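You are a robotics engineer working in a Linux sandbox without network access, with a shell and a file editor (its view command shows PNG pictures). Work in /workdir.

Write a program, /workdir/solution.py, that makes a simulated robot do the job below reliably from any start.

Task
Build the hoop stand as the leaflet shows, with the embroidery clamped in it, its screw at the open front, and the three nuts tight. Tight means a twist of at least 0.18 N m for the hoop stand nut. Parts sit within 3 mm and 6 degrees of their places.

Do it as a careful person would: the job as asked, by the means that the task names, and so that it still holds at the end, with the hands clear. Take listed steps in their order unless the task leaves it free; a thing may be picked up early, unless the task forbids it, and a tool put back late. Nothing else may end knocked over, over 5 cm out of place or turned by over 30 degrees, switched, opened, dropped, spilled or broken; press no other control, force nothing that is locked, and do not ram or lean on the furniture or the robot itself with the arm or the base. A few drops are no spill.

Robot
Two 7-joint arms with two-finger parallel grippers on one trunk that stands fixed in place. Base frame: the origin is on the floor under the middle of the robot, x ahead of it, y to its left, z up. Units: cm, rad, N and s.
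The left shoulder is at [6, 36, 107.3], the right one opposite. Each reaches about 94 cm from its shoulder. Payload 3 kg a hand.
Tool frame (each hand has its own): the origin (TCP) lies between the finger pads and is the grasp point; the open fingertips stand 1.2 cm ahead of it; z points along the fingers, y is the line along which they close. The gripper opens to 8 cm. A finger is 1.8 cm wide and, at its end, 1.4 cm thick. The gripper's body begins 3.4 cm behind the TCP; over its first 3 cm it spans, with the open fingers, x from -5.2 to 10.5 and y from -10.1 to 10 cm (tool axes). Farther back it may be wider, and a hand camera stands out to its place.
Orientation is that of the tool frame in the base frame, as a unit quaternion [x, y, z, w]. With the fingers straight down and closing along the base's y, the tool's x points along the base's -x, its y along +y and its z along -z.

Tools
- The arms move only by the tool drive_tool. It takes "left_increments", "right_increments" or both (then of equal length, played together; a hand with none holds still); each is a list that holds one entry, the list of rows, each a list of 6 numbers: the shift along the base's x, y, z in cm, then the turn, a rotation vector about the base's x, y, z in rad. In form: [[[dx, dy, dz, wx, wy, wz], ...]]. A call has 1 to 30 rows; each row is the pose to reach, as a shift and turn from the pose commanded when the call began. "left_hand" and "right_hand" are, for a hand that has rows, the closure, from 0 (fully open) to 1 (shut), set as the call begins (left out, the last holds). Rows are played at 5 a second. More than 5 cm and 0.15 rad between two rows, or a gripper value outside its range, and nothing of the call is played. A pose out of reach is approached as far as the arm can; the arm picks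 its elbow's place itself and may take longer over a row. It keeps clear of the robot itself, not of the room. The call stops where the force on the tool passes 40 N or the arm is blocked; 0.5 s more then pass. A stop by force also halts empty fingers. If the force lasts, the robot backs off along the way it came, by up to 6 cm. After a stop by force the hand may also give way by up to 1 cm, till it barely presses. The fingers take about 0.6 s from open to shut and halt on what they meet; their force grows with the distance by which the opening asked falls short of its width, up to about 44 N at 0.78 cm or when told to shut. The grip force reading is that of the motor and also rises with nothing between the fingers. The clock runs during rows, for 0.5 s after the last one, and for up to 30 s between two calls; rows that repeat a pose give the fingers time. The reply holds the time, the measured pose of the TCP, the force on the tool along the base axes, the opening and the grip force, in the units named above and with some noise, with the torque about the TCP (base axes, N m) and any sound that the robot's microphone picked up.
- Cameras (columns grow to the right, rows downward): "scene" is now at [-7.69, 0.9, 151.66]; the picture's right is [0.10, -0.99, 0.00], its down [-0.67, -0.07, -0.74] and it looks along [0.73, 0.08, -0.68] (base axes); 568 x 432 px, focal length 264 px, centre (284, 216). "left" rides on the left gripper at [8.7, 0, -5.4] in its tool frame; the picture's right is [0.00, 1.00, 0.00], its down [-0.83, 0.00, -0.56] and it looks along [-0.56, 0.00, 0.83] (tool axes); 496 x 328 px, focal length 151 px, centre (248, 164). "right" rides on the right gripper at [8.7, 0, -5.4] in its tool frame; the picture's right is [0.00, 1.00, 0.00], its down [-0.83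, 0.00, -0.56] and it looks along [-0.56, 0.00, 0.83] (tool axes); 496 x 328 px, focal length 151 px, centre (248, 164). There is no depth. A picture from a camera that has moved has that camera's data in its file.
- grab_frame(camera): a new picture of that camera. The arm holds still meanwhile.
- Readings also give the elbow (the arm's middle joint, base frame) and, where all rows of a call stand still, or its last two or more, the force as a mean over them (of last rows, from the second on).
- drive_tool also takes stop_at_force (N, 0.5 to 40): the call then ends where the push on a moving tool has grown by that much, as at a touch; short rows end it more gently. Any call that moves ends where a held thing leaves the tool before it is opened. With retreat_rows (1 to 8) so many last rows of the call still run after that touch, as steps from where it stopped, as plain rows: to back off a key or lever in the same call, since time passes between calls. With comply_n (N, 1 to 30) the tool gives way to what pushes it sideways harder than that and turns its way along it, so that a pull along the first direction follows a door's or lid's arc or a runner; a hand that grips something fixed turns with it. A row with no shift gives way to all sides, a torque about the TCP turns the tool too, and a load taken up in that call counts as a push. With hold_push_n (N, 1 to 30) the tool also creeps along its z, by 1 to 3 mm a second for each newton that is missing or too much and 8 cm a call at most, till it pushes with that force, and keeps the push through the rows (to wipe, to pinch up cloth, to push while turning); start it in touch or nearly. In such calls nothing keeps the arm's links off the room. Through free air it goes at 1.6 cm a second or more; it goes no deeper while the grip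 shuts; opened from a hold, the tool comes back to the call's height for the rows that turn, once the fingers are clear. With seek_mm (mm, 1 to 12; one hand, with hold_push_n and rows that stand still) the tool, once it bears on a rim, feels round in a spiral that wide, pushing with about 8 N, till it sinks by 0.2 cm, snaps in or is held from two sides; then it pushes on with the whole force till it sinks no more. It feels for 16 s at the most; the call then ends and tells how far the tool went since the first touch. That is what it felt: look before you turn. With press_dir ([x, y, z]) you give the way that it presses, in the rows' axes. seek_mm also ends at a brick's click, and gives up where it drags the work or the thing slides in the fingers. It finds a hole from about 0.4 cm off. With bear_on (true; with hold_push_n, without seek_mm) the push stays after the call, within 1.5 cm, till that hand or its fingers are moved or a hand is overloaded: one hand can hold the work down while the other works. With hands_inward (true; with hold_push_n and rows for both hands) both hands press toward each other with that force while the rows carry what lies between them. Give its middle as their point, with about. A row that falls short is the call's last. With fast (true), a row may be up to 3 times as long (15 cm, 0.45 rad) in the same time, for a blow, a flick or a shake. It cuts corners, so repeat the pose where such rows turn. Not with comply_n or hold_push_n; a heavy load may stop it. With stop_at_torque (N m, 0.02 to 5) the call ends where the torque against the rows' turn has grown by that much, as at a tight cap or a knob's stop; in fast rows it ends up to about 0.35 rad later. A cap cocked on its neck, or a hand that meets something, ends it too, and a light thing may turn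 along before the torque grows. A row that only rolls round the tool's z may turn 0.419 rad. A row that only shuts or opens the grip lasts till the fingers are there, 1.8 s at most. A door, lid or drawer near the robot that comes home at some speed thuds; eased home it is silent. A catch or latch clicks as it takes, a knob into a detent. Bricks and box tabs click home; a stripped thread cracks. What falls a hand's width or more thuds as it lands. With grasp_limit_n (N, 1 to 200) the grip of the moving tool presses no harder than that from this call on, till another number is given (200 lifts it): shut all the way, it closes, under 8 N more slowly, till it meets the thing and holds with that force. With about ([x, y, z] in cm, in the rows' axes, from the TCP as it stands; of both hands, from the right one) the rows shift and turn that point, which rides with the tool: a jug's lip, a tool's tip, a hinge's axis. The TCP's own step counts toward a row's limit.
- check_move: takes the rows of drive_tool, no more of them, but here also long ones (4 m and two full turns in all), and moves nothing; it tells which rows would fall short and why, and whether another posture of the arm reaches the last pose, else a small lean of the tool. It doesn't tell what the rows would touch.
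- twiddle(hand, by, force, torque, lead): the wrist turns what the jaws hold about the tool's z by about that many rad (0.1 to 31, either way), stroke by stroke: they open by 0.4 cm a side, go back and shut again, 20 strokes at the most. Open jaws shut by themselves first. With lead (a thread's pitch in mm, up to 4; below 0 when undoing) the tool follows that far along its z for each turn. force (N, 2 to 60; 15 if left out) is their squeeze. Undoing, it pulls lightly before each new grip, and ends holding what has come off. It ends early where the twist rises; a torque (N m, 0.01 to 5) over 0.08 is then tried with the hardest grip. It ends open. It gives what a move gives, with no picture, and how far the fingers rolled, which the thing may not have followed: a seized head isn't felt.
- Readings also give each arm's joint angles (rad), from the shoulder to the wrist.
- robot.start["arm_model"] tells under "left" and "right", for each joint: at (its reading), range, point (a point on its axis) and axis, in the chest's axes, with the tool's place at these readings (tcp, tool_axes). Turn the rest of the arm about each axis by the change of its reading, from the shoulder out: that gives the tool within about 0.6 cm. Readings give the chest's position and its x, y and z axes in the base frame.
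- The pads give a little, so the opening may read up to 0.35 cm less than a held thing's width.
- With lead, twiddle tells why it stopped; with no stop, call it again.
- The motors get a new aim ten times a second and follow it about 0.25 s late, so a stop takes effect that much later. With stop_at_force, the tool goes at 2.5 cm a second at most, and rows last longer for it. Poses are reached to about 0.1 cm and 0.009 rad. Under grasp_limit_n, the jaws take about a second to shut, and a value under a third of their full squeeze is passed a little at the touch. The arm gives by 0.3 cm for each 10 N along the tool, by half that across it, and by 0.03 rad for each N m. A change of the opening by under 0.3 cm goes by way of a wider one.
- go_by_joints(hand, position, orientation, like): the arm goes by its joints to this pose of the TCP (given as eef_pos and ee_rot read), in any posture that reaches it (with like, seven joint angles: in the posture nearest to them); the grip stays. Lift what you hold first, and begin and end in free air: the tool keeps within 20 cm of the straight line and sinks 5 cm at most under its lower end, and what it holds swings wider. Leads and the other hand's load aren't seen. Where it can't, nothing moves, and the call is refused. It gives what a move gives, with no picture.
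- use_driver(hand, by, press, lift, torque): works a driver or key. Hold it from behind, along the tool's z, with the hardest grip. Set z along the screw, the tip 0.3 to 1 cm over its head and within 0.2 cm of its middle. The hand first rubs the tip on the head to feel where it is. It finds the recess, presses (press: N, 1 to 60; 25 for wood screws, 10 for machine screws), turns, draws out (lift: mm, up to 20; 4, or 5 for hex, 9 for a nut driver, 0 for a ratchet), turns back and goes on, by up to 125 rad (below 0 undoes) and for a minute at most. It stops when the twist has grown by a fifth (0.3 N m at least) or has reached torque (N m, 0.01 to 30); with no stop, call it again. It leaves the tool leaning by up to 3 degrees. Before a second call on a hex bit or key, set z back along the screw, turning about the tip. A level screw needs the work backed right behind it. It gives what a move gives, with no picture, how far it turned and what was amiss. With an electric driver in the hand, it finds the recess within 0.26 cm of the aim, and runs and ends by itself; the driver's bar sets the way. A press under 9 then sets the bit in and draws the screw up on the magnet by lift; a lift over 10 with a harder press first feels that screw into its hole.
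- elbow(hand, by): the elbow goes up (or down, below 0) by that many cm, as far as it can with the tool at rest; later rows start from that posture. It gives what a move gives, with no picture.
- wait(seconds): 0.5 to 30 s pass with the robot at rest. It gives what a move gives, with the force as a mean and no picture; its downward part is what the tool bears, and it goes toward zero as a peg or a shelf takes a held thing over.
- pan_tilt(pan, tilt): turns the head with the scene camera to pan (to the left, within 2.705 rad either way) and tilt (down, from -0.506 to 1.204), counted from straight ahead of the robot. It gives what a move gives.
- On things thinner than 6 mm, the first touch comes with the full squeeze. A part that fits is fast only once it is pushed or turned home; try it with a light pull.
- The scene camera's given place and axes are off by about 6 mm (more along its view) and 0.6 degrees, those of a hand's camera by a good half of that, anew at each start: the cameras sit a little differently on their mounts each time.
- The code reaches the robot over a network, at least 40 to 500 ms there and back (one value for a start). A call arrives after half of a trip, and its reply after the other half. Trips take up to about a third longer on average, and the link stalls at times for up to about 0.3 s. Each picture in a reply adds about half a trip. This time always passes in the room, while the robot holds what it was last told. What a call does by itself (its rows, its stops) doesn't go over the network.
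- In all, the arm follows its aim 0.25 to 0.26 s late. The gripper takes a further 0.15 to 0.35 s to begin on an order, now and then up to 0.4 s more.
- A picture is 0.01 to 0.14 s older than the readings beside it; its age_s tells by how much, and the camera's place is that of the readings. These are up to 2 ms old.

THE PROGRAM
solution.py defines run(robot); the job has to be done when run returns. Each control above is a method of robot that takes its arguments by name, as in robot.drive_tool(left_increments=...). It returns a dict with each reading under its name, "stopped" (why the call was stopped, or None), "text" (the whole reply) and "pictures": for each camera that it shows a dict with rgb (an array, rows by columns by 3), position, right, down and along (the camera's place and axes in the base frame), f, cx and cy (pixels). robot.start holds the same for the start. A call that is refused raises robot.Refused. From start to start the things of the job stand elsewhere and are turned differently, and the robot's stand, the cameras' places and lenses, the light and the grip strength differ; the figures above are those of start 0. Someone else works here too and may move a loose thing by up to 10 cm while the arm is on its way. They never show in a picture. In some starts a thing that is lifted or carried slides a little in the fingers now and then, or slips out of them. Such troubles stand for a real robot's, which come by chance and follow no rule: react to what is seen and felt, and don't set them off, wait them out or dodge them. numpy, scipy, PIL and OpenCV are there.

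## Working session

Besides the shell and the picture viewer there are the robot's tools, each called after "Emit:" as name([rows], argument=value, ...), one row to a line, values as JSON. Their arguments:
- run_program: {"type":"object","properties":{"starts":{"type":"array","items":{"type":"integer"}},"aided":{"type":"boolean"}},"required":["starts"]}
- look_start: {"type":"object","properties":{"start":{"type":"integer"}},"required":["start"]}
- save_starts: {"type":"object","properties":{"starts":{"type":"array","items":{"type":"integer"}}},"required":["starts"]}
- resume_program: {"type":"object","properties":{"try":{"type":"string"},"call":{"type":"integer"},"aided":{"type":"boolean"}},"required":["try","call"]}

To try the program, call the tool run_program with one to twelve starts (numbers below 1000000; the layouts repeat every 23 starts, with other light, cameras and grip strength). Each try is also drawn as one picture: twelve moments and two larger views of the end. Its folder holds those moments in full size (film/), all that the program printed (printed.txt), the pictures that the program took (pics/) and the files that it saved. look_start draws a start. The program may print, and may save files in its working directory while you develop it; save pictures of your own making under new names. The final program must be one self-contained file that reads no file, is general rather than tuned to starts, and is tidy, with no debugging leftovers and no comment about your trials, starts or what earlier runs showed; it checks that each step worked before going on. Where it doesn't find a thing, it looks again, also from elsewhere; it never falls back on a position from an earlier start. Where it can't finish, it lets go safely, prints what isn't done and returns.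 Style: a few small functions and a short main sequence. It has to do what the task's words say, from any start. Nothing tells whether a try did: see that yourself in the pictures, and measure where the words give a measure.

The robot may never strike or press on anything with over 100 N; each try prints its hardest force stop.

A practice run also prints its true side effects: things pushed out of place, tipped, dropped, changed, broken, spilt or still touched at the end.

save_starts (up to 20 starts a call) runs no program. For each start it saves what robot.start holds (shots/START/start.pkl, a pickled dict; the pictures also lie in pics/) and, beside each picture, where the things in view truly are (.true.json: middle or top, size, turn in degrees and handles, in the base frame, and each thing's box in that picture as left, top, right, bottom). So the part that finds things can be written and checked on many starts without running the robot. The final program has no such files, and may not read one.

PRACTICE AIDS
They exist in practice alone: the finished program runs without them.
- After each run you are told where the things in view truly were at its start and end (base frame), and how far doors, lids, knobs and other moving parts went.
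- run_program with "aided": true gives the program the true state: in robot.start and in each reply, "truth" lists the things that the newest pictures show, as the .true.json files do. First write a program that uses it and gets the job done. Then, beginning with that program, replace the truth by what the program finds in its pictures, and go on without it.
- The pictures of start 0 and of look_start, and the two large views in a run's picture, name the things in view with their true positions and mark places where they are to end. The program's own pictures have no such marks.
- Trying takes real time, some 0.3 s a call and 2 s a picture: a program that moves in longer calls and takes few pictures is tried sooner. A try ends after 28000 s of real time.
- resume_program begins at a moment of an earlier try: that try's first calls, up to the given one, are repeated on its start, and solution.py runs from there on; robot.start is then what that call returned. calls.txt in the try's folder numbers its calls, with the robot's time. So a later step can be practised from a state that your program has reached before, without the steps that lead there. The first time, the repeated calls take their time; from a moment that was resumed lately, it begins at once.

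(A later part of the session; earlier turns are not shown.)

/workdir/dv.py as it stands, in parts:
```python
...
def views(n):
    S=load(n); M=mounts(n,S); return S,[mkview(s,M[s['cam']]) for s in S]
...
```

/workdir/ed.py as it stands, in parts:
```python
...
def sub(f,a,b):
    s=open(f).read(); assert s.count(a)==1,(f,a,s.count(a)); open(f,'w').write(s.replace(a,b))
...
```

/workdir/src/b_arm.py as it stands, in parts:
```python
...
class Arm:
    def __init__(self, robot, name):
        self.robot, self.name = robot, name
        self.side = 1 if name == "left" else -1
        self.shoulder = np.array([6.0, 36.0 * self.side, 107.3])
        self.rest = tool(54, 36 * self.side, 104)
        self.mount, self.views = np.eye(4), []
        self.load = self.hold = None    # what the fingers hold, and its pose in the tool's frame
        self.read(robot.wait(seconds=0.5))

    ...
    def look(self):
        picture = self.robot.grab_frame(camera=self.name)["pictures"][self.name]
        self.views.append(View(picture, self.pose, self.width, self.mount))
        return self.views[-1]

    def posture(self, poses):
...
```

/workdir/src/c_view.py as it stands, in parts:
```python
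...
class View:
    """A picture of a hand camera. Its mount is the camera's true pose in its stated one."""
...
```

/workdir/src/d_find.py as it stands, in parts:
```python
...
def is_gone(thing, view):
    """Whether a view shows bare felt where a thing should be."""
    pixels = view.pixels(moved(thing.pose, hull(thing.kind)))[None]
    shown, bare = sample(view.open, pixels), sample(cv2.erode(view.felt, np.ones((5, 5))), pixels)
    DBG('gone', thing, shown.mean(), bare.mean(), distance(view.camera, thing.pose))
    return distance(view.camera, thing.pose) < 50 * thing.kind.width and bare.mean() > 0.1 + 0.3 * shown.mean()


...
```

```bash
cd /workdir && cat src/f_job.py
```

```text
# ---------------------------------------------------------------- the job

# Where the hands look at the board from: ahead of its middle, out to their side, yaw outwards, tilt.
LOOKOUTS = [(-12, 33, 0, -0.2), (-6, 22, 1.2, 0.1), (-8, 8, -0.3, 0), (-6, 20, -1.7, 0),
            (-1, 8, -3.1, -0.5), (-1, 30, -2.9, -0.4), (-10, 24, -2.6, -0.2)]

# Where a part is tried if it does not go in: across and along the line of sight.
PROBES = [(0, 0), (0, 0.2), (0, -0.2), (0.18, 0.1), (-0.18, -0.1), (-0.18, 0.1), (0.18, -0.1),
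          (0, 0.4), (0, -0.4), (0, 0.65), (0, -0.65)]


class Bench:
    """Knows where things are and takes the hands safely among them."""

    def __init__(self, robot):
        self.robot = robot
        self.arms = [Arm(robot, "left"), Arm(robot, "right")]
        self.things = []    # all that is known and in no hand, the board first
        self.base = None

    def loose(self, *kinds):
        return [thing for thing in self.things if thing.kind in kinds and thing.slot is None]

    def built(self, *kinds):
        return [thing for thing in self.things if thing.kind in kinds and thing.slot is not None]

    def open_steps(self):
        return [(kind, slot) for kind, slot in STEPS
                if not any(distance(part.slot, slot) < 1 for part in self.built(kind))]

    def carrier(self):
        """The arm that has a part in its fingers, if there is one."""
        for arm in self.arms:
            if arm.load and not -0.45 < arm.width - arm.load.kind.width < 0.5:
                arm.load = None
        return next((arm for arm in self.arms if arm.load), None)

    def follow_base(self):
        for part in self.built(*KINDS):
            part.pose = self.base.pose @ part.slot

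    def go(self, arm, goal, opening=None):
        """Takes the hand to the goal through free air."""
        load = moved(arm.hold, hull(arm.load.kind)) if arm.load else None
        for start in (arm.pose, raised(arm.pose, 2), raised(arm.pose, 5)):
            way = route(arm, start, goal, self.things, arm.width if opening is None else opening, load)
            if way:
                if arm.move(start, *way, opening=opening) or distance(arm.pose, goal) > 1:
                    raise Setback(f"the {arm.name} hand did not get through")
                return
        raise Setback(f"the {arm.name} hand has no free way")

    def travel(self, arm, goal, opening=None):
        """Like go, after sending the other hand to its rest."""
        other, = without(self.arms, arm)
        if distance(other.pose, other.rest) > 3:
            self.go(other, other.rest)
        self.go(arm, goal, opening)

    def look_round(self, arm):
        views = []
        for x, y, yaw, tilt in LOOKOUTS:
            lookout = self.things[0].pose @ tool(x, y * arm.side, 20, yaw * arm.side, tilt)
            while arm.posture(lookout)[0] < 1.5 and lookout[0, 3] > 60:
                lookout = pose(-1) @ lookout
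            self.travel(arm, lookout, 8)
            views.append(arm.look())
        if self.base is None:
            arm.mount = calibrate(views, self.things[0].pose)
        return views

    def survey(self):
        """Looks at the board from all sides and finds the base and every loose part."""
        if self.base is None:
            for arm in self.arms:
                arm.move(raised(arm.pose, max(0, 102 - arm.pose[2, 3])), arm.rest, opening=8)
            self.things = [find_board([arm.look() for arm in self.arms])]
        views = [view for arm in self.arms for view in self.look_round(arm)]
        if self.base is None:
            self.things = [find_board(views)]
        hints = [part.pose for part in self.loose(BASE)]
        bases = find(BASE, 1, views, self.things[:1], hints, self.built(*KINDS))
        if not bases:
            raise Setback("the base is not in sight")
        self.base = bases[0]
        self.follow_base()
        known = self.things[:1] + bases + self.built(*KINDS)
        for kind in KINDS[1:]:
            count, hints = kind.count - len(self.built(kind)), [part.pose for part in self.loose(kind)]
            known += find(kind, count, views, known, hints) if count else []
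        self.things = known
        DBG('things', self)

    def look(self, arm):
        view = arm.look()
        for part in self.loose(*KINDS):
            if is_gone(part, view):
                raise Setback(f"the {part.kind.name} is not where it was")
        return view

    def check_stand(self, arm):
        """Corrects the base's pose from a new view, which it returns. If the hoop hides the base, it stands in."""
        view = self.look(arm)
        things = self.things + ([Thing(arm.load.kind, arm.pose @ arm.hold)] if arm.load else [])
        if not any(track(mark, [view], things, search=0.6) for mark in [self.base] + self.built(HOOP)):
            raise Setback("the stand is not where it was")
        self.follow_base()
        return view

    def check_seat(self, arm, part):
        """Sees that a part is in its place on the stand."""
        view = self.check_stand(arm)
        seen = track(part, [view], self.things)
        DBG('placed', part, self.base.pose @ part.slot, self)
        if not seen or distance(part.pose, self.base.pose @ part.slot) > 0.7:
            part.slot = None
            raise Setback(f"the {part.kind.name} is not in its place")


class Hands(Bench):
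    """Takes, carries and sets down parts."""

    def close_in(self, arm, kind, target):
        """Lowers the open hand onto a part and grips it. Returns the target in the hand's frame."""
        if arm.move(raised(target, 2.2), step=1.0) or arm.move(raised(target, 0.3), step=0.5, stop_at_force=6):
            arm.move(raised(arm.pose, 3))
            raise Setback(f"the hand met something over the {kind.name}")
        return self.pinch(arm, kind, target)

    def pinch(self, arm, kind, target):
        arm.settle(target)
        error = inv(arm.pose) @ target
        arm.grip(0)
        if not -0.45 < arm.width - kind.width < 0.3:
            self.let_go(arm, kind)
            raise Setback(f"the fingers missed the {kind.name}")
        return pose(error[0, 3], 0, error[2, 3], pitch=error[0, 2])

    def let_go(self, arm, kind):
        arm.grip(max(opening_for(kind), arm.width + 1))
        arm.move(raised(arm.pose, 2.2), ready(arm.pose), step=1.0)

    def take(self, part, arm, where, grasp):
        kind, part.pose = part.kind, where
        self.travel(arm, ready(grasp_at(kind, where, grasp)), opening_for(kind))
        if not track(part, [self.look(arm)], self.things) or distance(part.pose, where) > 0.7:
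            raise Setback(f"the {kind.name} is not where it was")
        target = grasp_at(kind, part.pose, grasp)
        arm.hold = self.close_in(arm, kind, target) @ inv(target) @ part.pose
        arm.load = part
        self.things.remove(part)
        DBG('held', arm, 'gripped')
        threaded = max(kind.entry - 1.7, 0) if part.pose[2, 3] > FELT + 1.8 else 0
        arm.move(raised(arm.pose, 2.2 + threaded), raised(ready(arm.pose), threaded), step=0.7)
        DBG('held', arm, 'lifted')
        self.check_grip(arm)

    def check_grip(self, arm):
        if self.carrier() is not arm:
            raise Setback("a part has slipped out of the fingers")

    def check_hold(self, arm, view):
        """Sees how the part sits in the fingers now."""
        self.check_grip(arm)
        held = Thing(arm.load.kind, arm.pose @ arm.hold)
        _, unmoved = fit(held, [view], self.things, (0.03, 0.03, 0.03, 0.002, 0.002, 0.002), arm.pose, 0.1)
        where, support = fit(held, [view], self.things, (0.1, 0.02, 0.1, 0.003, 0.05, 0.003), arm.pose, 0.6)
        DBG('hold', arm, where, unmoved, support)
        if support > max(unmoved + 0.25, 0.5) or (held.kind.offset and support > 0.45):
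            arm.hold = inv(arm.pose) @ where

    def lower(self, arm, target, drop=0.0):
        """Lowers the hand toward the target till it touches. Tells how far short it stays."""
        arm.move(raised(arm.pose, target[2, 3] + (drop or -0.35) - arm.pose[2, 3]), step=0.15, stop_at_force=3)
        self.check_grip(arm)
        DBG('down', arm, target @ arm.hold, self)
        return arm.pose[2, 3] - target[2, 3]

    def nut_bites(self, arm, target):
        """Presses a nut onto its stud and tries by a light pull whether the thread has taken it."""
        weight = arm.feel(3)[0]
        self.lower(arm, target)
        pressed = arm.pose
        arm.move(raised(pressed, 0.35), step=0.1)
        if arm.feel(3)[0] < weight + 0.45:
            return False
        arm.move(pressed, step=0.1)
        return True

    def insert(self, arm, goal):
        """Feels for the hole round the goal and slides the load in."""
        kind, target = arm.load.kind, goal @ inv(arm.hold)
        for probe in PROBES:
            aim = pose(*pose(yaw=heading(target[:3, 1]))[:3, :2] @ probe) @ target
            arm.settle(raised(aim, kind.entry + 0.3), arm.hold[:3, 3])
            DBG('over', arm, goal, self)
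            if self.nut_bites(arm, aim) if kind is NUT else self.lower(arm, aim, kind.drop) < kind.entry / 2:
                return
            arm.move(raised(arm.pose, aim[2, 3] + kind.entry + 0.3 - arm.pose[2, 3]), step=0.5)
        arm.move(hover(kind, target), step=0.5)
        raise Setback(f"the {kind.name} does not go into its place")

    def release(self, arm, goal):
        part, where = arm.load, arm.pose @ arm.hold
        part.pose, arm.load = pose(*where[:2, 3] - goal[:2, 3]) @ goal, None
        self.things.append(part)
        self.let_go(arm, part.kind)
        return part

    def set_down(self, arm, spot, into_hole):
        goal = plan_put(arm, spot, self.things)
        self.travel(arm, hover(arm.load.kind, goal @ inv(arm.hold)))
        self.check_hold(arm, arm.look())
        if into_hole:
            self.insert(arm, goal)
        else:
            arm.move(raised(goal @ inv(arm.hold), 1.5), step=0.5, stop_at_force=4)
            self.lower(arm, goal @ inv(arm.hold))
        self.release(arm, goal)

    def empty_hands(self):
        """Sets a part that is still held back where it was taken from, or else on the felt."""
        arm = self.carrier()
        for spot in [arm.load.pose] + free_spots(arm.load, arm.pose, self.things) if arm else []:
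            try:
                return self.set_down(arm, spot, spot is arm.load.pose and arm.load.kind.homes and not lies(spot))
            except Setback:
                self.check_grip(arm)
        if arm:
            raise Setback(f"the {arm.load.kind.name} cannot be set down")

    def build_in(self, arm, slot):
        """Sets the load into its place on the base and checks that it sits there."""
        goal = plan_put(arm, self.base.pose @ slot, self.things)
        slot = inv(self.base.pose) @ goal
        self.travel(arm, hover(arm.load.kind, goal @ inv(arm.hold)))
        self.check_hold(arm, self.check_stand(arm))
        self.insert(arm, self.base.pose @ slot)
        part = self.release(arm, self.base.pose @ slot)
        part.slot = slot
        self.check_seat(arm, part)

    def park(self, part, goal, suits):
        """Moves a part to a place to wait that suits: a free hole for a pin or leg, else the felt."""
        holes = [self.base.pose @ slot for kind, slot in self.open_steps() if kind is part.kind]
        for least, spot in itertools.product((1.4, 0), holes if part.kind.homes else free_spots(part, goal, self.things)):
            plan = suits(Thing(part.kind, spot)) and plan_move(self.arms, part, spot, self.things, least)
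            if plan:
                self.take(part, *plan)
                self.set_down(plan[0], spot, bool(part.kind.homes))
                return True
        return False

    def slide_base(self, shift, grips):
        """Slides the base between both hands."""
        for arm in self.arms:
            self.go(arm, arm.rest, 0)
        for arm, grip in zip(self.arms, grips):
            self.go(arm, raised(self.base.pose @ grip, 7))
        for arm, grip in zip(self.arms, grips):
            self.check_stand(arm)
            if arm.move(raised(self.base.pose @ grip, 3), self.base.pose @ grip, step=0.5, stop_at_force=6):
                arm.move(raised(arm.pose, 4))
                raise Setback("the hand met something beside the base")
        left, right = self.arms
        between = left.pose[:3, 3] - right.pose[:3, 3]
        slack = 0.7 * between / norm(between)   # the right hand takes this up as the hands close in
        steps = pose(*(np.clip(np.linspace(-0.3, 1.2, 30), 0, 1)[:, None] * (shift - slack)).T)
        reply = self.robot.drive_tool(**left.rows(steps @ left.pose), **right.rows(steps @ right.pose),
                                      hands_inward=True, hold_push_n=12, about=(between / 2).tolist())
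        self.base.pose = pose(*shift) @ self.base.pose
        self.follow_base()
        for arm in self.arms:
            arm.read(reply)
            away = pose(*slack * arm.side) @ arm.pose
            arm.move(away, raised(away, 9), step=1.0)
        track(self.base, [arm.look() for arm in self.arms], self.things, search=2.0)
        self.check_stand(left)


class Job(Hands):
    """The leaflet's steps."""

    def draw_base_near(self, holes):
        """Brings these holes of the base within easy reach, after clearing its way."""
        small = (PURPLE, BLUE, NUT)
        for _ in range(5):
            if remoteness(self.arms, moved(self.base.pose, np.array([(*at, 0) for at in holes]))).max() < 86:
                return
            plans = [(plan_slide(self.arms, self.base, holes, without(self.things, *self.loose(*kinds))), bother, kinds)
                     for bother, kinds in ((0, ()), (0.7, small), (4, (*small, RING, HOOP)))]
            (_, shift, hands, swept), _, kinds = min(plans, key=lambda plan: plan[0][0] + plan[1])
            DBG('slide', np.array([plan[0][0] for plan in plans]), shift)
            if shift is None:
                return
            if not kinds:
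                return self.slide_base(shift, inv(self.base.pose) @ hands)
            part = min(self.loose(*kinds), key=lambda part: gap(swept, [part]).min())
            if not self.park(part, self.base.pose, lambda there: gap(swept, [there]).min() > 1.5):
                raise Setback(f"the {part.kind.name} is in the way of the base")

    def clear_front(self):
        """Moves the discs and nuts that the stand will keep the hands from once it is up."""
        top = [Thing(kind, self.base.pose @ slot) for kind, slot in STEPS if kind in (LEG, RING, HOOP)]
        for part in self.loose(DISC, NUT):
            def in_the_open(there):
                return plan_move(self.arms, there, raised(there.pose, 15), without(self.things, part) + top, 1.45)

            if not in_the_open(part):
                self.park(part, part.pose, lambda there: distance(there.pose, top[-1].pose) > 21 and in_the_open(there))

    def fetch(self, kind, goal):
        """Takes a loose part so that it can go to the goal, by way of another place where that is needed."""
        for least in (0.9, 0.9, 0.0, 0.0):
            parts = sorted(self.loose(kind), key=lambda part: distance(part.pose, goal))
            for part in parts:
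                plan = plan_move(self.arms, part, goal, self.things, least)
                if plan:
                    self.take(part, *plan)
                    return plan[0]
            for part in parts:
                others = without(self.things, part)
                if self.park(part, goal, lambda there: plan_move(self.arms, there, goal, others, least + 0.1)):
                    break
        raise Setback(f"no {kind.name} is in sight and within reach")

    def add_next_part(self):
        kind = self.open_steps()[0][0]
        if not self.carrier():
            self.draw_base_near(PIN_HOLES if kind in (PIN, PURPLE, BLUE) else MORTISES)
            if kind in (LEG, RING):
                self.clear_front()
        slot = max((slot for same, slot in self.open_steps() if same is kind),
                   key=lambda slot: remoteness(self.arms[kind is PIN:], (self.base.pose @ slot)[:3, 3]))
        DBG('step', kind, slot)
        self.build_in(self.carrier() or self.fetch(kind, self.base.pose @ slot), slot)

    def centre_hoop(self):
        """Sees whether the hoop lies true in the ring, and shifts it by its rim if not."""
        hoop, = self.built(HOOP)
        _, arm, grasp = plan_grasp(self.arms, hoop, self.things)
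        self.travel(arm, ready(hoop.pose @ grasp), opening_for(HOOP))
        for _ in range(3):
            self.check_seat(arm, hoop)
            goal = self.base.pose @ hoop.slot
            if distance(hoop.pose, goal) < 0.13 and abs(hoop.pose[:3, 0] @ goal[:3, 1]) < 0.04:
                return
            self.close_in(arm, HOOP, hoop.pose @ grasp)
            arm.settle(goal @ grasp, inv(grasp)[:3, 3])
            self.let_go(arm, HOOP)

    def stroke(self, arm, nut, start, angle, twist):
        """Turns the gripped nut on by up to this angle. Tells whether the wrist felt the twist."""
        turned = strained = 0.0
        felt = arm.twist if nut.twist else 0.0
        for _ in range(14):
            step = min(angle - turned, angle if max(felt, nut.twist) < SNUG else max(twist - felt, 0.04))
            goal = pose(*start[:3, 3] - UP * LEAD * (turned + step), -turned - step) @ pose(*-start[:3, 3]) @ start
            stopped = arm.move(goal, turn=0.14 if step > 0.3 else 0.05, stop_at_torque=SNUG if step > 0.3 else 0.3)
            step = np.clip(wrapped(heading(start[:3, 1]) - heading(arm.pose[:3, 1])) - turned, 0, step)
            turned, strained = turned + step, strained + step * (felt > TIGHT)
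            nut.slot = raised(nut.slot, max(-LEAD * step, NUT_HOME - nut.slot[2, 3]))
            felt = arm.feel(4)[1] if stopped or arm.twist > SNUG else 0.0
            nut.twist = max(nut.twist, felt) if felt > SNUG else nut.twist
            DBG('stroke', arm, turned, stopped)
            if felt > twist or strained > 0.4:
                return True
            if turned > angle - 0.1:
                break
        return False

    def tighten(self, nut, twist):
        """Turns a nut clockwise, stroke by stroke, till the wrist feels this twist."""
        arm, grasp, angle = plan_strokes(self.arms, nut, self.things)
        DBG('strokes', arm.name, arm.coordinates(pose(*nut.pose[:3, 3]) @ grasp), angle)
        self.travel(arm, ready(pose(*nut.pose[:3, 3]) @ grasp), opening_for(NUT))
        self.check_seat(arm, nut)
        for count in range(int(9 * 2 * np.pi / angle)):
            start = pose(*(self.base.pose @ nut.slot)[:3, 3]) @ grasp
            if count:
                arm.grip(opening_for(NUT))
                arm.move(start, turn=0.3, fast=True)
            (self.pinch if count else self.close_in)(arm, NUT, start)
            if self.stroke(arm, nut, start, angle, twist):
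                return self.let_go(arm, NUT)
        self.let_go(arm, NUT)
        raise Setback("a nut does not get tight")

    def clamp_hoop(self):
        """Runs all nuts down on the centred hoop, then draws them tight."""
        if not any(nut.twist for nut in self.built(NUT)):
            self.centre_hoop()
        for enough, twist in ((SNUG, SNUG), (TIGHT, AMPLE)):
            for nut in self.built(NUT)[::-1]:
                if nut.twist < enough:
                    self.tighten(nut, twist)

    def finish(self):
        """Sets down what is still held, takes the hands away and tells what is not done."""
        for step in [self.empty_hands] + [functools.partial(self.go, arm, arm.rest) for arm in self.arms]:
            try:
                step()
            except (Setback, self.robot.Refused) as setback:
                print("At the end:", setback)
        undone = [f"a {kind.name} is not built in" for kind, _ in self.open_steps()]
        undone += ["a nut is not tight" for nut in self.built(NUT) if nut.twist < TIGHT]
        print("Not done: " + "; ".join(undone) if undone else "The hoop stand is built and its nuts are tight.")
        DBG('end', self)


def run(robot):
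    job = Job(robot)
    for _ in range(6):
        try:
            job.empty_hands()
            job.survey()
            while job.open_steps():
                job.add_next_part()
            job.clamp_hoop()
            break
        except (Setback, robot.Refused) as setback:
            print("Looking again:", setback)
    job.finish()
```

```bash
cd /workdir && cat t8.py dev_log.py dev_rec.py build.sh ed.py dv.py
```

```text
# dry run with a perfect mock robot, to catch plain errors
from t7 import *
class MR:
    class Refused(Exception): pass
    def __init__(s): s.P={n:tool(54,y,104) for n,y in (('left',36),('right',-36))}; s.W=dict(left=8,right=8); s.t=0; s.n=0; s.tw=0; s.ang={}
    def rep(s):
        r={'stopped':None,'text':'','t':s.t,'truth':TR}; s.n+=1
        for n in s.P: r.update({n+'_eef_pos':s.P[n][:3,3],n+'_ee_rot':Rotation.from_matrix(s.P[n][:3,:3]).as_quat(),n+'_width':s.W[n],n+'_ft_force':[0,0,-1.*s.z0],n+'_wrist_torque':[0,0,s.tw],n+'_elbow':[0,0,0]})
        return r
    z0=0
    def wait(s,seconds): s.t+=seconds; return s.rep()
    def drive_tool(s,**k):
        for n in s.P:
            if n+'_increments' in k:
                R=np.array(k[n+'_increments'][0]); assert len(R)<=30; s.t+=.2*len(R)+.7
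                Q=Rotation.from_rotvec(np.r_[np.zeros((1,3)),R[:,3:]]); f=3 if k.get('fast') else 1
                assert norm(np.diff(np.r_[np.zeros((1,3)),R[:,:3]],axis=0),axis=1).max()<=5*f and (Q[1:]*Q[:-1].inv()).magnitude().max()<=.15*f,(Q[1:]*Q[:-1].inv()).magnitude().max()
                s.P[n]=s.P[n].copy(); s.P[n][:3,3]+=R[-1,:3]; s.P[n][:3,:3]=Q[-1].as_matrix()@s.P[n][:3,:3]
                near=min(s.j.things[2:],key=lambda t:gap(s.P[n][None,:3,3]-[0,0,.7],[t])[0]-(t.kind is NUT)*.5)
                if n+'_hand' in k: s.W[n]=8*(1-k[n+'_hand']) or (near.kind.width-.1)*(gap(s.P[n][None,:3,3],[near])[0]<1.5)
                s.tw=0; s.z0=abs(R[-1,2]-.35)<.01
                if near.kind is NUT and near.slot is not None and s.W[n]<3: s.ang[near]=s.ang.get(near,0)-R[-1,5]; s.tw=np.clip((s.ang[near]-39)*.55,0,.33)
        return s.rep()
exec(open('dev_rec.py').read()+open('dev_log.py').read(),dv.__dict__); os.chdir('/workdir'); dv.track=lambda *a,**k:True; dv.fit=lambda t,*a,**k:(t.pose,.9); Arm.look=lambda s:None; Job.survey=lambda s:None
for n in eval('np.r_[%s]'%sys.argv[1]):
    TR=json.load(open(f'shots/{n}/pics/000_scene.true.json'))['things']; r=MR(); r.start=r.rep(); r.grab_frame=lambda camera:dict(text='',pictures={camera:0}); L=layout(n); os.chdir('/tmp'); dv.REC[:]=[dv.Recorder(r)]; os.chdir('/workdir'); j=r.j=Job(dv.REC[0]); j.things=L; j.base=j.things[1]; t=time.time()
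    while j.open_steps(): j.add_next_part()
    t1=r.t; j.clamp_hoop(); j.finish(); print(n,'sim',t1,r.t,'calls',r.n,'cpu',time.time()-t)


np.set_printoptions(suppress=True, precision=2, linewidth=200)
NAMES={'base':'stand base','pin':'pin','purple reel':'purple','blue reel':'blue','leg':'leg','seat ring':'ring','hoop':'beaded','disc':'disc','nut':'stand nut'}
def true_pose(kind,t):
    y=np.radians(t['yaw']+90); c=np.array(t['centre'],float)
    c[:2]+=np.array([np.cos(y),np.sin(y)])*{'seat ring':-.95,'hoop':.6}.get(kind.name,0)
    return pose(*c,y)
def err(kind,P,T):
    best=None
    for t in T:
        if NAMES[kind.name] not in t['name']: continue
        Q=true_pose(kind,t); d=moved(P,np.array([[0,0,kind.height/2]]))[0]-Q[:3,3]
        e=np.r_[d,np.degrees(wrapped(heading(P[:2,0])-heading(Q[:2,0]),2*np.pi/kind.folds)) if kind.folds else 0,np.degrees(np.arccos(min(1,P[2,2])))-t['tilt']]
        if best is None or norm(d)<norm(best[:3]): best=e
    return best if best is not None else np.full(5,99.)
REC=[]
def DBGFIT(l): pass
def _f(v): return '['+' '.join('%.2f'%x for x in v)+']'
def _e(kind,P):
    e=err(kind,P,REC[0].truth); return '' if e[0]==99 else 'err(%.2f %.2f %.2f y%.0f t%.0f)'%tuple(e)
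def _rel(kind,slot):
    T=REC[0].truth; b=[t for t in T if 'stand base' in t['name']]
    if not b: return ''
    e=err(kind,true_pose(BASE,b[0])@pose(z=-1)@slot,T); return 'TRUE-rel(%.2f %.2f %.2f y%.0f t%.0f)'%tuple(-e)
def DBG(what,*a):
    try: _DBG(what,*a)
    except Exception as e: print('   0 LOGFAIL',what,repr(e)[:100])
def _DBG(what,*a):
    R=REC[0]; h='%4d %5.0fs p%d %s'%(R.n,R.last['t'],R.k-1,what)
    if what in('track','guess'): print(h,a[0].kind.name,_f(a[1][:3,3]),'moved %.2f'%distance(a[0].pose,a[1]),'sup %.2f'%a[2],'lying'*int(lies(a[1])),_e(a[0].kind,a[1]))
    elif what=='things': print(h,len(a[0].things),'; '.join('%s %s'%(t.kind.name[:4],np.round(t.pose[:3,3],1)) for t in a[0].things if t.slot is None))
    elif what=='plan': print(h,a[0].name,_f(a[0].coordinates(a[1])),_f(a[0].coordinates(a[2])),'%.2f'%a[3])
    elif what=='held':
        if a[1]=='gripped' and R.truth: a[0].look(); R.note(dict(what='grip',k=R.k-1,kind=a[0].load.kind.name,hold=a[0].hold,mount=a[0].mount))
        print(h,a[1],a[0].load.kind.name,'w',a[0].width,_e(a[0].load.kind,a[0].pose@a[0].hold),'elbow',a[0].elbow.round(),'settle',getattr(R,'st','')); R.st=''
    elif what=='hold':
        d=inv(a[0].pose)@a[1]@inv(a[0].hold); k=a[0].load.kind
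        print(h,k.name,'sup %.2f -> %.2f'%a[2:4],'shift',_f(d[:3,3]),'rot',_f(np.degrees(Rotation.from_matrix(d[:3,:3]).as_rotvec())),'old',_e(k,a[0].pose@a[0].hold),'new',_e(k,a[1]))
        R.note(dict(what='hold',k=R.k-1,kind=k.name,hold=a[0].hold,mount=a[0].mount))
    elif what in('over','down'): print(h,a[0].load.kind.name,_f((a[0].pose@a[0].hold-a[1])[:3,3]),'f',a[0].force,'w',a[0].width,_rel(a[0].load.kind,inv(a[2].base.pose)@a[1]),getattr(R,'st','')); R.st=''
    elif what=='placed': print(h,a[0].kind.name,'seen',_f((a[0].pose-a[1])[:3,3]),_rel(a[0].kind,inv(a[2].base.pose)@a[1]))
    elif what=='step': print(h,a[0].name,_f(a[1][:3,3]),'-----------'); R.tag=a[0].name
    elif what=='stroke':
        T=R.truth; n=min([t for t in T if 'stand nut' in t['name']],key=lambda t:norm(t['centre']-a[0].pose[:3,3]),default=None)
        print(h,'%.2f'%a[1],_f(a[0].pose[:3,3]),'twist',a[0].twist,'f',a[0].force,'w',a[0].width,n and (n['centre'],n['yaw']),_rel(HOOP,pose(*RING_CENTRE,10.97)),'STOP'*bool(a[2]),getattr(R,'st','')); R.st=''
    elif what=='gone':
        if a[2]>.08 and a[3]<50*a[0].kind.width: print(h,a[0].kind.name,_f(a[1:]))
    elif what=='settle': R.st=getattr(R,'st','')+' %.0f'%(100*norm(a[0]))
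    elif what=='end':
        R.grab_frame(camera='scene') if R.truth else 0
        for kind,slot in STEPS: print(h,kind.name,_rel(kind,slot))
        print(h,[l for l in R.last['text'].split('\n') if 'so far' in l])
    else: print(h,*a)
_run=run
def run(robot):
    import sys,traceback
    REC.append(Recorder(robot)); out=sys.stdout; sys.stdout=open('log.txt','w',buffering=1)
    try: _run(REC[0])
    except Exception: traceback.print_exc(file=sys.stdout)
    finally:
        sys.stdout.close(); sys.stdout=out
        print(''.join(l for l in open('log.txt') if not l[:4].strip().isdigit())[-300:])


import pickle as _pickle
class Recorder:
    def __init__(s, robot):
        s._r = robot; s.start = robot.start; s.Refused = robot.Refused; s.n = 0; s.st = ''; s.tag = ''; s.last = robot.start; s.truth = robot.start.get('truth', [])
        s.f = open('rec.pkl', 'wb'); s.k = 0; s.g = open('notes.pkl', 'wb'); s.seen = set()
    def note(s, d): _pickle.dump(d, s.g); s.g.flush()
    def __getattr__(s, name):
        fn = getattr(s._r, name)
        def call(**kw):
            s.n += 1
            r = fn(**kw)
            if 'truth' in r: s.truth = r['truth']
            if 'left_width' in r: s.last = r
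            for l in r['text'].split('\n'):
                if ('sound' in l or 'heard' in l or 'hardest' in l or 'stops so far' in l) and (l not in s.seen or 'so far' not in l): s.seen.add(l); print('%4d NOTE' % s.n, l[:160])
            if r.get('stopped') and name == 'drive_tool' and 'as was asked' not in r['stopped']: print('%4d STOP' % s.n, str(r['stopped'])[:130])
            if name == 'grab_frame':
                c = kw['camera']
                _pickle.dump(dict(k=s.k, n=s.n, tag=s.tag, cam=c, pic=r['pictures'][c], truth=r.get('truth'), last={k: v for k, v in s.last.items() if k.startswith(c) or k == 't'}), s.f); s.f.flush(); s.k += 1
            return r
        return call
#!/bin/bash
# ./build.sh dev  -> logging build;  ./build.sh -> final build
cd /workdir
if [ "$1" = dev ]; then cat src/*.py dev_rec.py dev_log.py > solution.py; else cat src/*.py | grep -vE '^\s*DBG(FIT)?\(' > solution.py; fi
python3 -c "import runpy; runpy.run_path('solution.py')" && wc -l solution.py
A,B,C,D,P,J=['/workdir/src/'+f+'.py' for f in ('a_model','b_arm','c_view','d_find','e_plan','f_job')]
def sub(f,a,b):
    s=open(f).read(); assert s.count(a)==1,(f,a,s.count(a)); open(f,'w').write(s.replace(a,b))
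def between(f,a,b,new):
    s=open(f).read(); i=s.index(a); j=s.index(b,i) if b else len(s); open(f,'w').write(s[:i]+new+s[j:])
import sys,time,os,pickle
from rec import *
np.set_printoptions(suppress=True,precision=3,linewidth=170)
def DBG(*a): print(*a)
for f in sorted(glob.glob('/workdir/src/*.py')): exec(compile(open(f).read(),f,'exec'))
SUR=['19:%d'%s for s in [92, 96, 98, 99, 104, 106, 107, 108, 109, 111, 113, 114]]+['18:100']
def handpose(s):
    T=pose(*s['last'][s['cam']+'_eef_pos']); T[:3,:3]=Rotation.from_quat(s['last'][s['cam']+'_ee_rot']).as_matrix(); return T
def mkview(s,mount=np.eye(4)): return View(s['pic'],handpose(s),s['last'][s['cam']+'_width'],mount)
def alltruth(S):
    T={}
    for s in S:
        for t in s['truth']:
            if not any(k[0]==t['name'] and norm(np.array(k[1])-t['centre'])<.5 for k in T): T[(t['name'],tuple(t['centre']))]=t
    return list(T.values())
def trueboard(S):
    T=alltruth(S); p=np.mean([t['centre'] for t in T if 'pin' in t['name']],0); l=np.mean([t['centre'] for t in T if 'leg' in t['name']],0)
    return pose(p[0],p[1],75,heading(l-p)-np.pi/2)@pose(10.5,21.2,0)
def mounts(n,S):
    f=folder(n)+'/mounts.pkl'
    if not os.path.exists(f):
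        pickle.dump({c:calibrate([mkview(s) for s in S if s['cam']==c],trueboard(S)) for c in ('left','right')},open(f,'wb'))
    return pickle.load(open(f,'rb'))
def views(n):
    S=load(n); M=mounts(n,S); return S,[mkview(s,M[s['cam']]) for s in S]
FITS=[]
def DBGFIT(l): FITS[:]=[l]
def drawfit(k=0,size=300,l=None):
    l=l or FITS[0]; view,points,normals,found,worth,_=l['seen'][k]
    px=view.pixels(moved(l['trials'][0],points)); c=(px.min(0)+px.max(0))/2; h=(px.max(0)-px.min(0)).max()/2+6; z=size/2/h
    A=np.array([[-z,0,size/2+z*c[0]],[0,-z,size/2+z*c[1]]]); im=cv2.warpAffine(view.rgb,A,(size,size),flags=cv2.INTER_CUBIC).clip(0,255).astype(np.uint8)
    for p,q,w in zip(px@A[:,:2].T+A[:,2],found@A[:,:2].T+A[:,2],worth):
        cv2.line(im,tuple(p.round().astype(int)),tuple(q.round().astype(int)) if w>.2 else tuple(p.round().astype(int)),(0,255,255) if w>.5 else (255,0,0))
    return im
NAMES={'base':'stand base','pin':'pin','purple reel':'purple','blue reel':'blue','leg':'leg','seat ring':'ring','hoop':'beaded','disc':'disc','nut':'stand nut'}

def err(kind,P,T):
    """error of pose P against nearest truth: dx,dy,dz,dyaw(deg),dtilt"""
    best=None
    for t in T:
        if NAMES[kind.name] not in t['name']: continue
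        y=np.radians(t['yaw']+90); c=np.array(t['centre'],float)
        c[:2]+=np.array([np.cos(y),np.sin(y)])*{'seat ring':-.95,'hoop':.6}.get(kind.name,0)
        d=moved(P,np.array([[0,0,kind.height/2]]))[0]-c
        e=np.r_[d,np.degrees(wrapped(heading(P[:2,0])-y,2*np.pi/kind.folds)) if kind.folds else 0,np.degrees(np.arccos(min(1,P[2,2])))-t['tilt']]
        if best is None or norm(d)<norm(best[:3]): best=e
    return best if best is not None else np.full(5,99.)
def runviews(n):
    """views of a run of the real program (mounts from its first survey)"""
    S=load(n); f=folder(n)+'/mounts.pkl'
    if not os.path.exists(f):
        b=find_board([mkview(s) for s in S[2:16]]).pose
        pickle.dump(({c:calibrate([mkview(s) for s in S[2:16] if s['cam']==c],b) for c in ('left','right')},b),open(f,'wb'))
    M,b=pickle.load(open(f,'rb')); return S,(lambda k:mkview(S[k],M[S[k]['cam']])),Thing(BOARD,b)
def truethings(T):
    out=[]
    for kind in KINDS:
        for t in T:
            if NAMES[kind.name] in t['name']:
                y=np.radians(t['yaw']+90); c=np.array(t['centre'],float); c[:2]+=np.array([np.cos(y),np.sin(y)])*{'seat ring':-.95,'hoop':.6}.get(kind.name,0)
                th=Thing(kind,pose(*c,y,np.pi/2*(t['tilt']>45))@pose(z=-kind.height/2)); out.append(th)
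    return out
```

```bash
cd /workdir && export OMP_NUM_THREADS=1 && sed -i 's/Job.survey=lambda s:None/Job.survey=lambda s:None; dv.is_gone=lambda *a:False/' t8.py && python3 - <<'E'
from ed import *
sub(D,"bare.mean() > 0.1 + 0.3 * shown.mean()","bare.mean() > 0.08 + 0.2 * shown.mean()")
sub(B,"self.mount, self.views = np.eye(4), []","self.mount = np.eye(4)")
sub(B,"""        self.views.append(View(picture, self.pose, self.width, self.mount))
        return self.views[-1]
""","""        return View(picture, self.pose, self.width, self.mount)
""")
E
grep -n "\.views" src/*; time python3 t8.py 13 >/tmp/o.txt; grep -c . /tmp/o.txt; grep -E "LOGFAIL|Trace" /tmp/o.txt | sort | uniq -c; tail -3 /tmp/o.txt; ./build.sh dev
```

```text
279
 653  1418s p-1 end nut TRUE-rel(-11.73 -0.78 -13.78 y-0 t-0)
 653  1418s p-1 end []
13 sim 627.2999999999995 1417.5999999999901 calls 654 cpu 15.61391282081604
1423 solution.py
real	0m16.046s
user	0m15.606s
sys	0m0.351s
```

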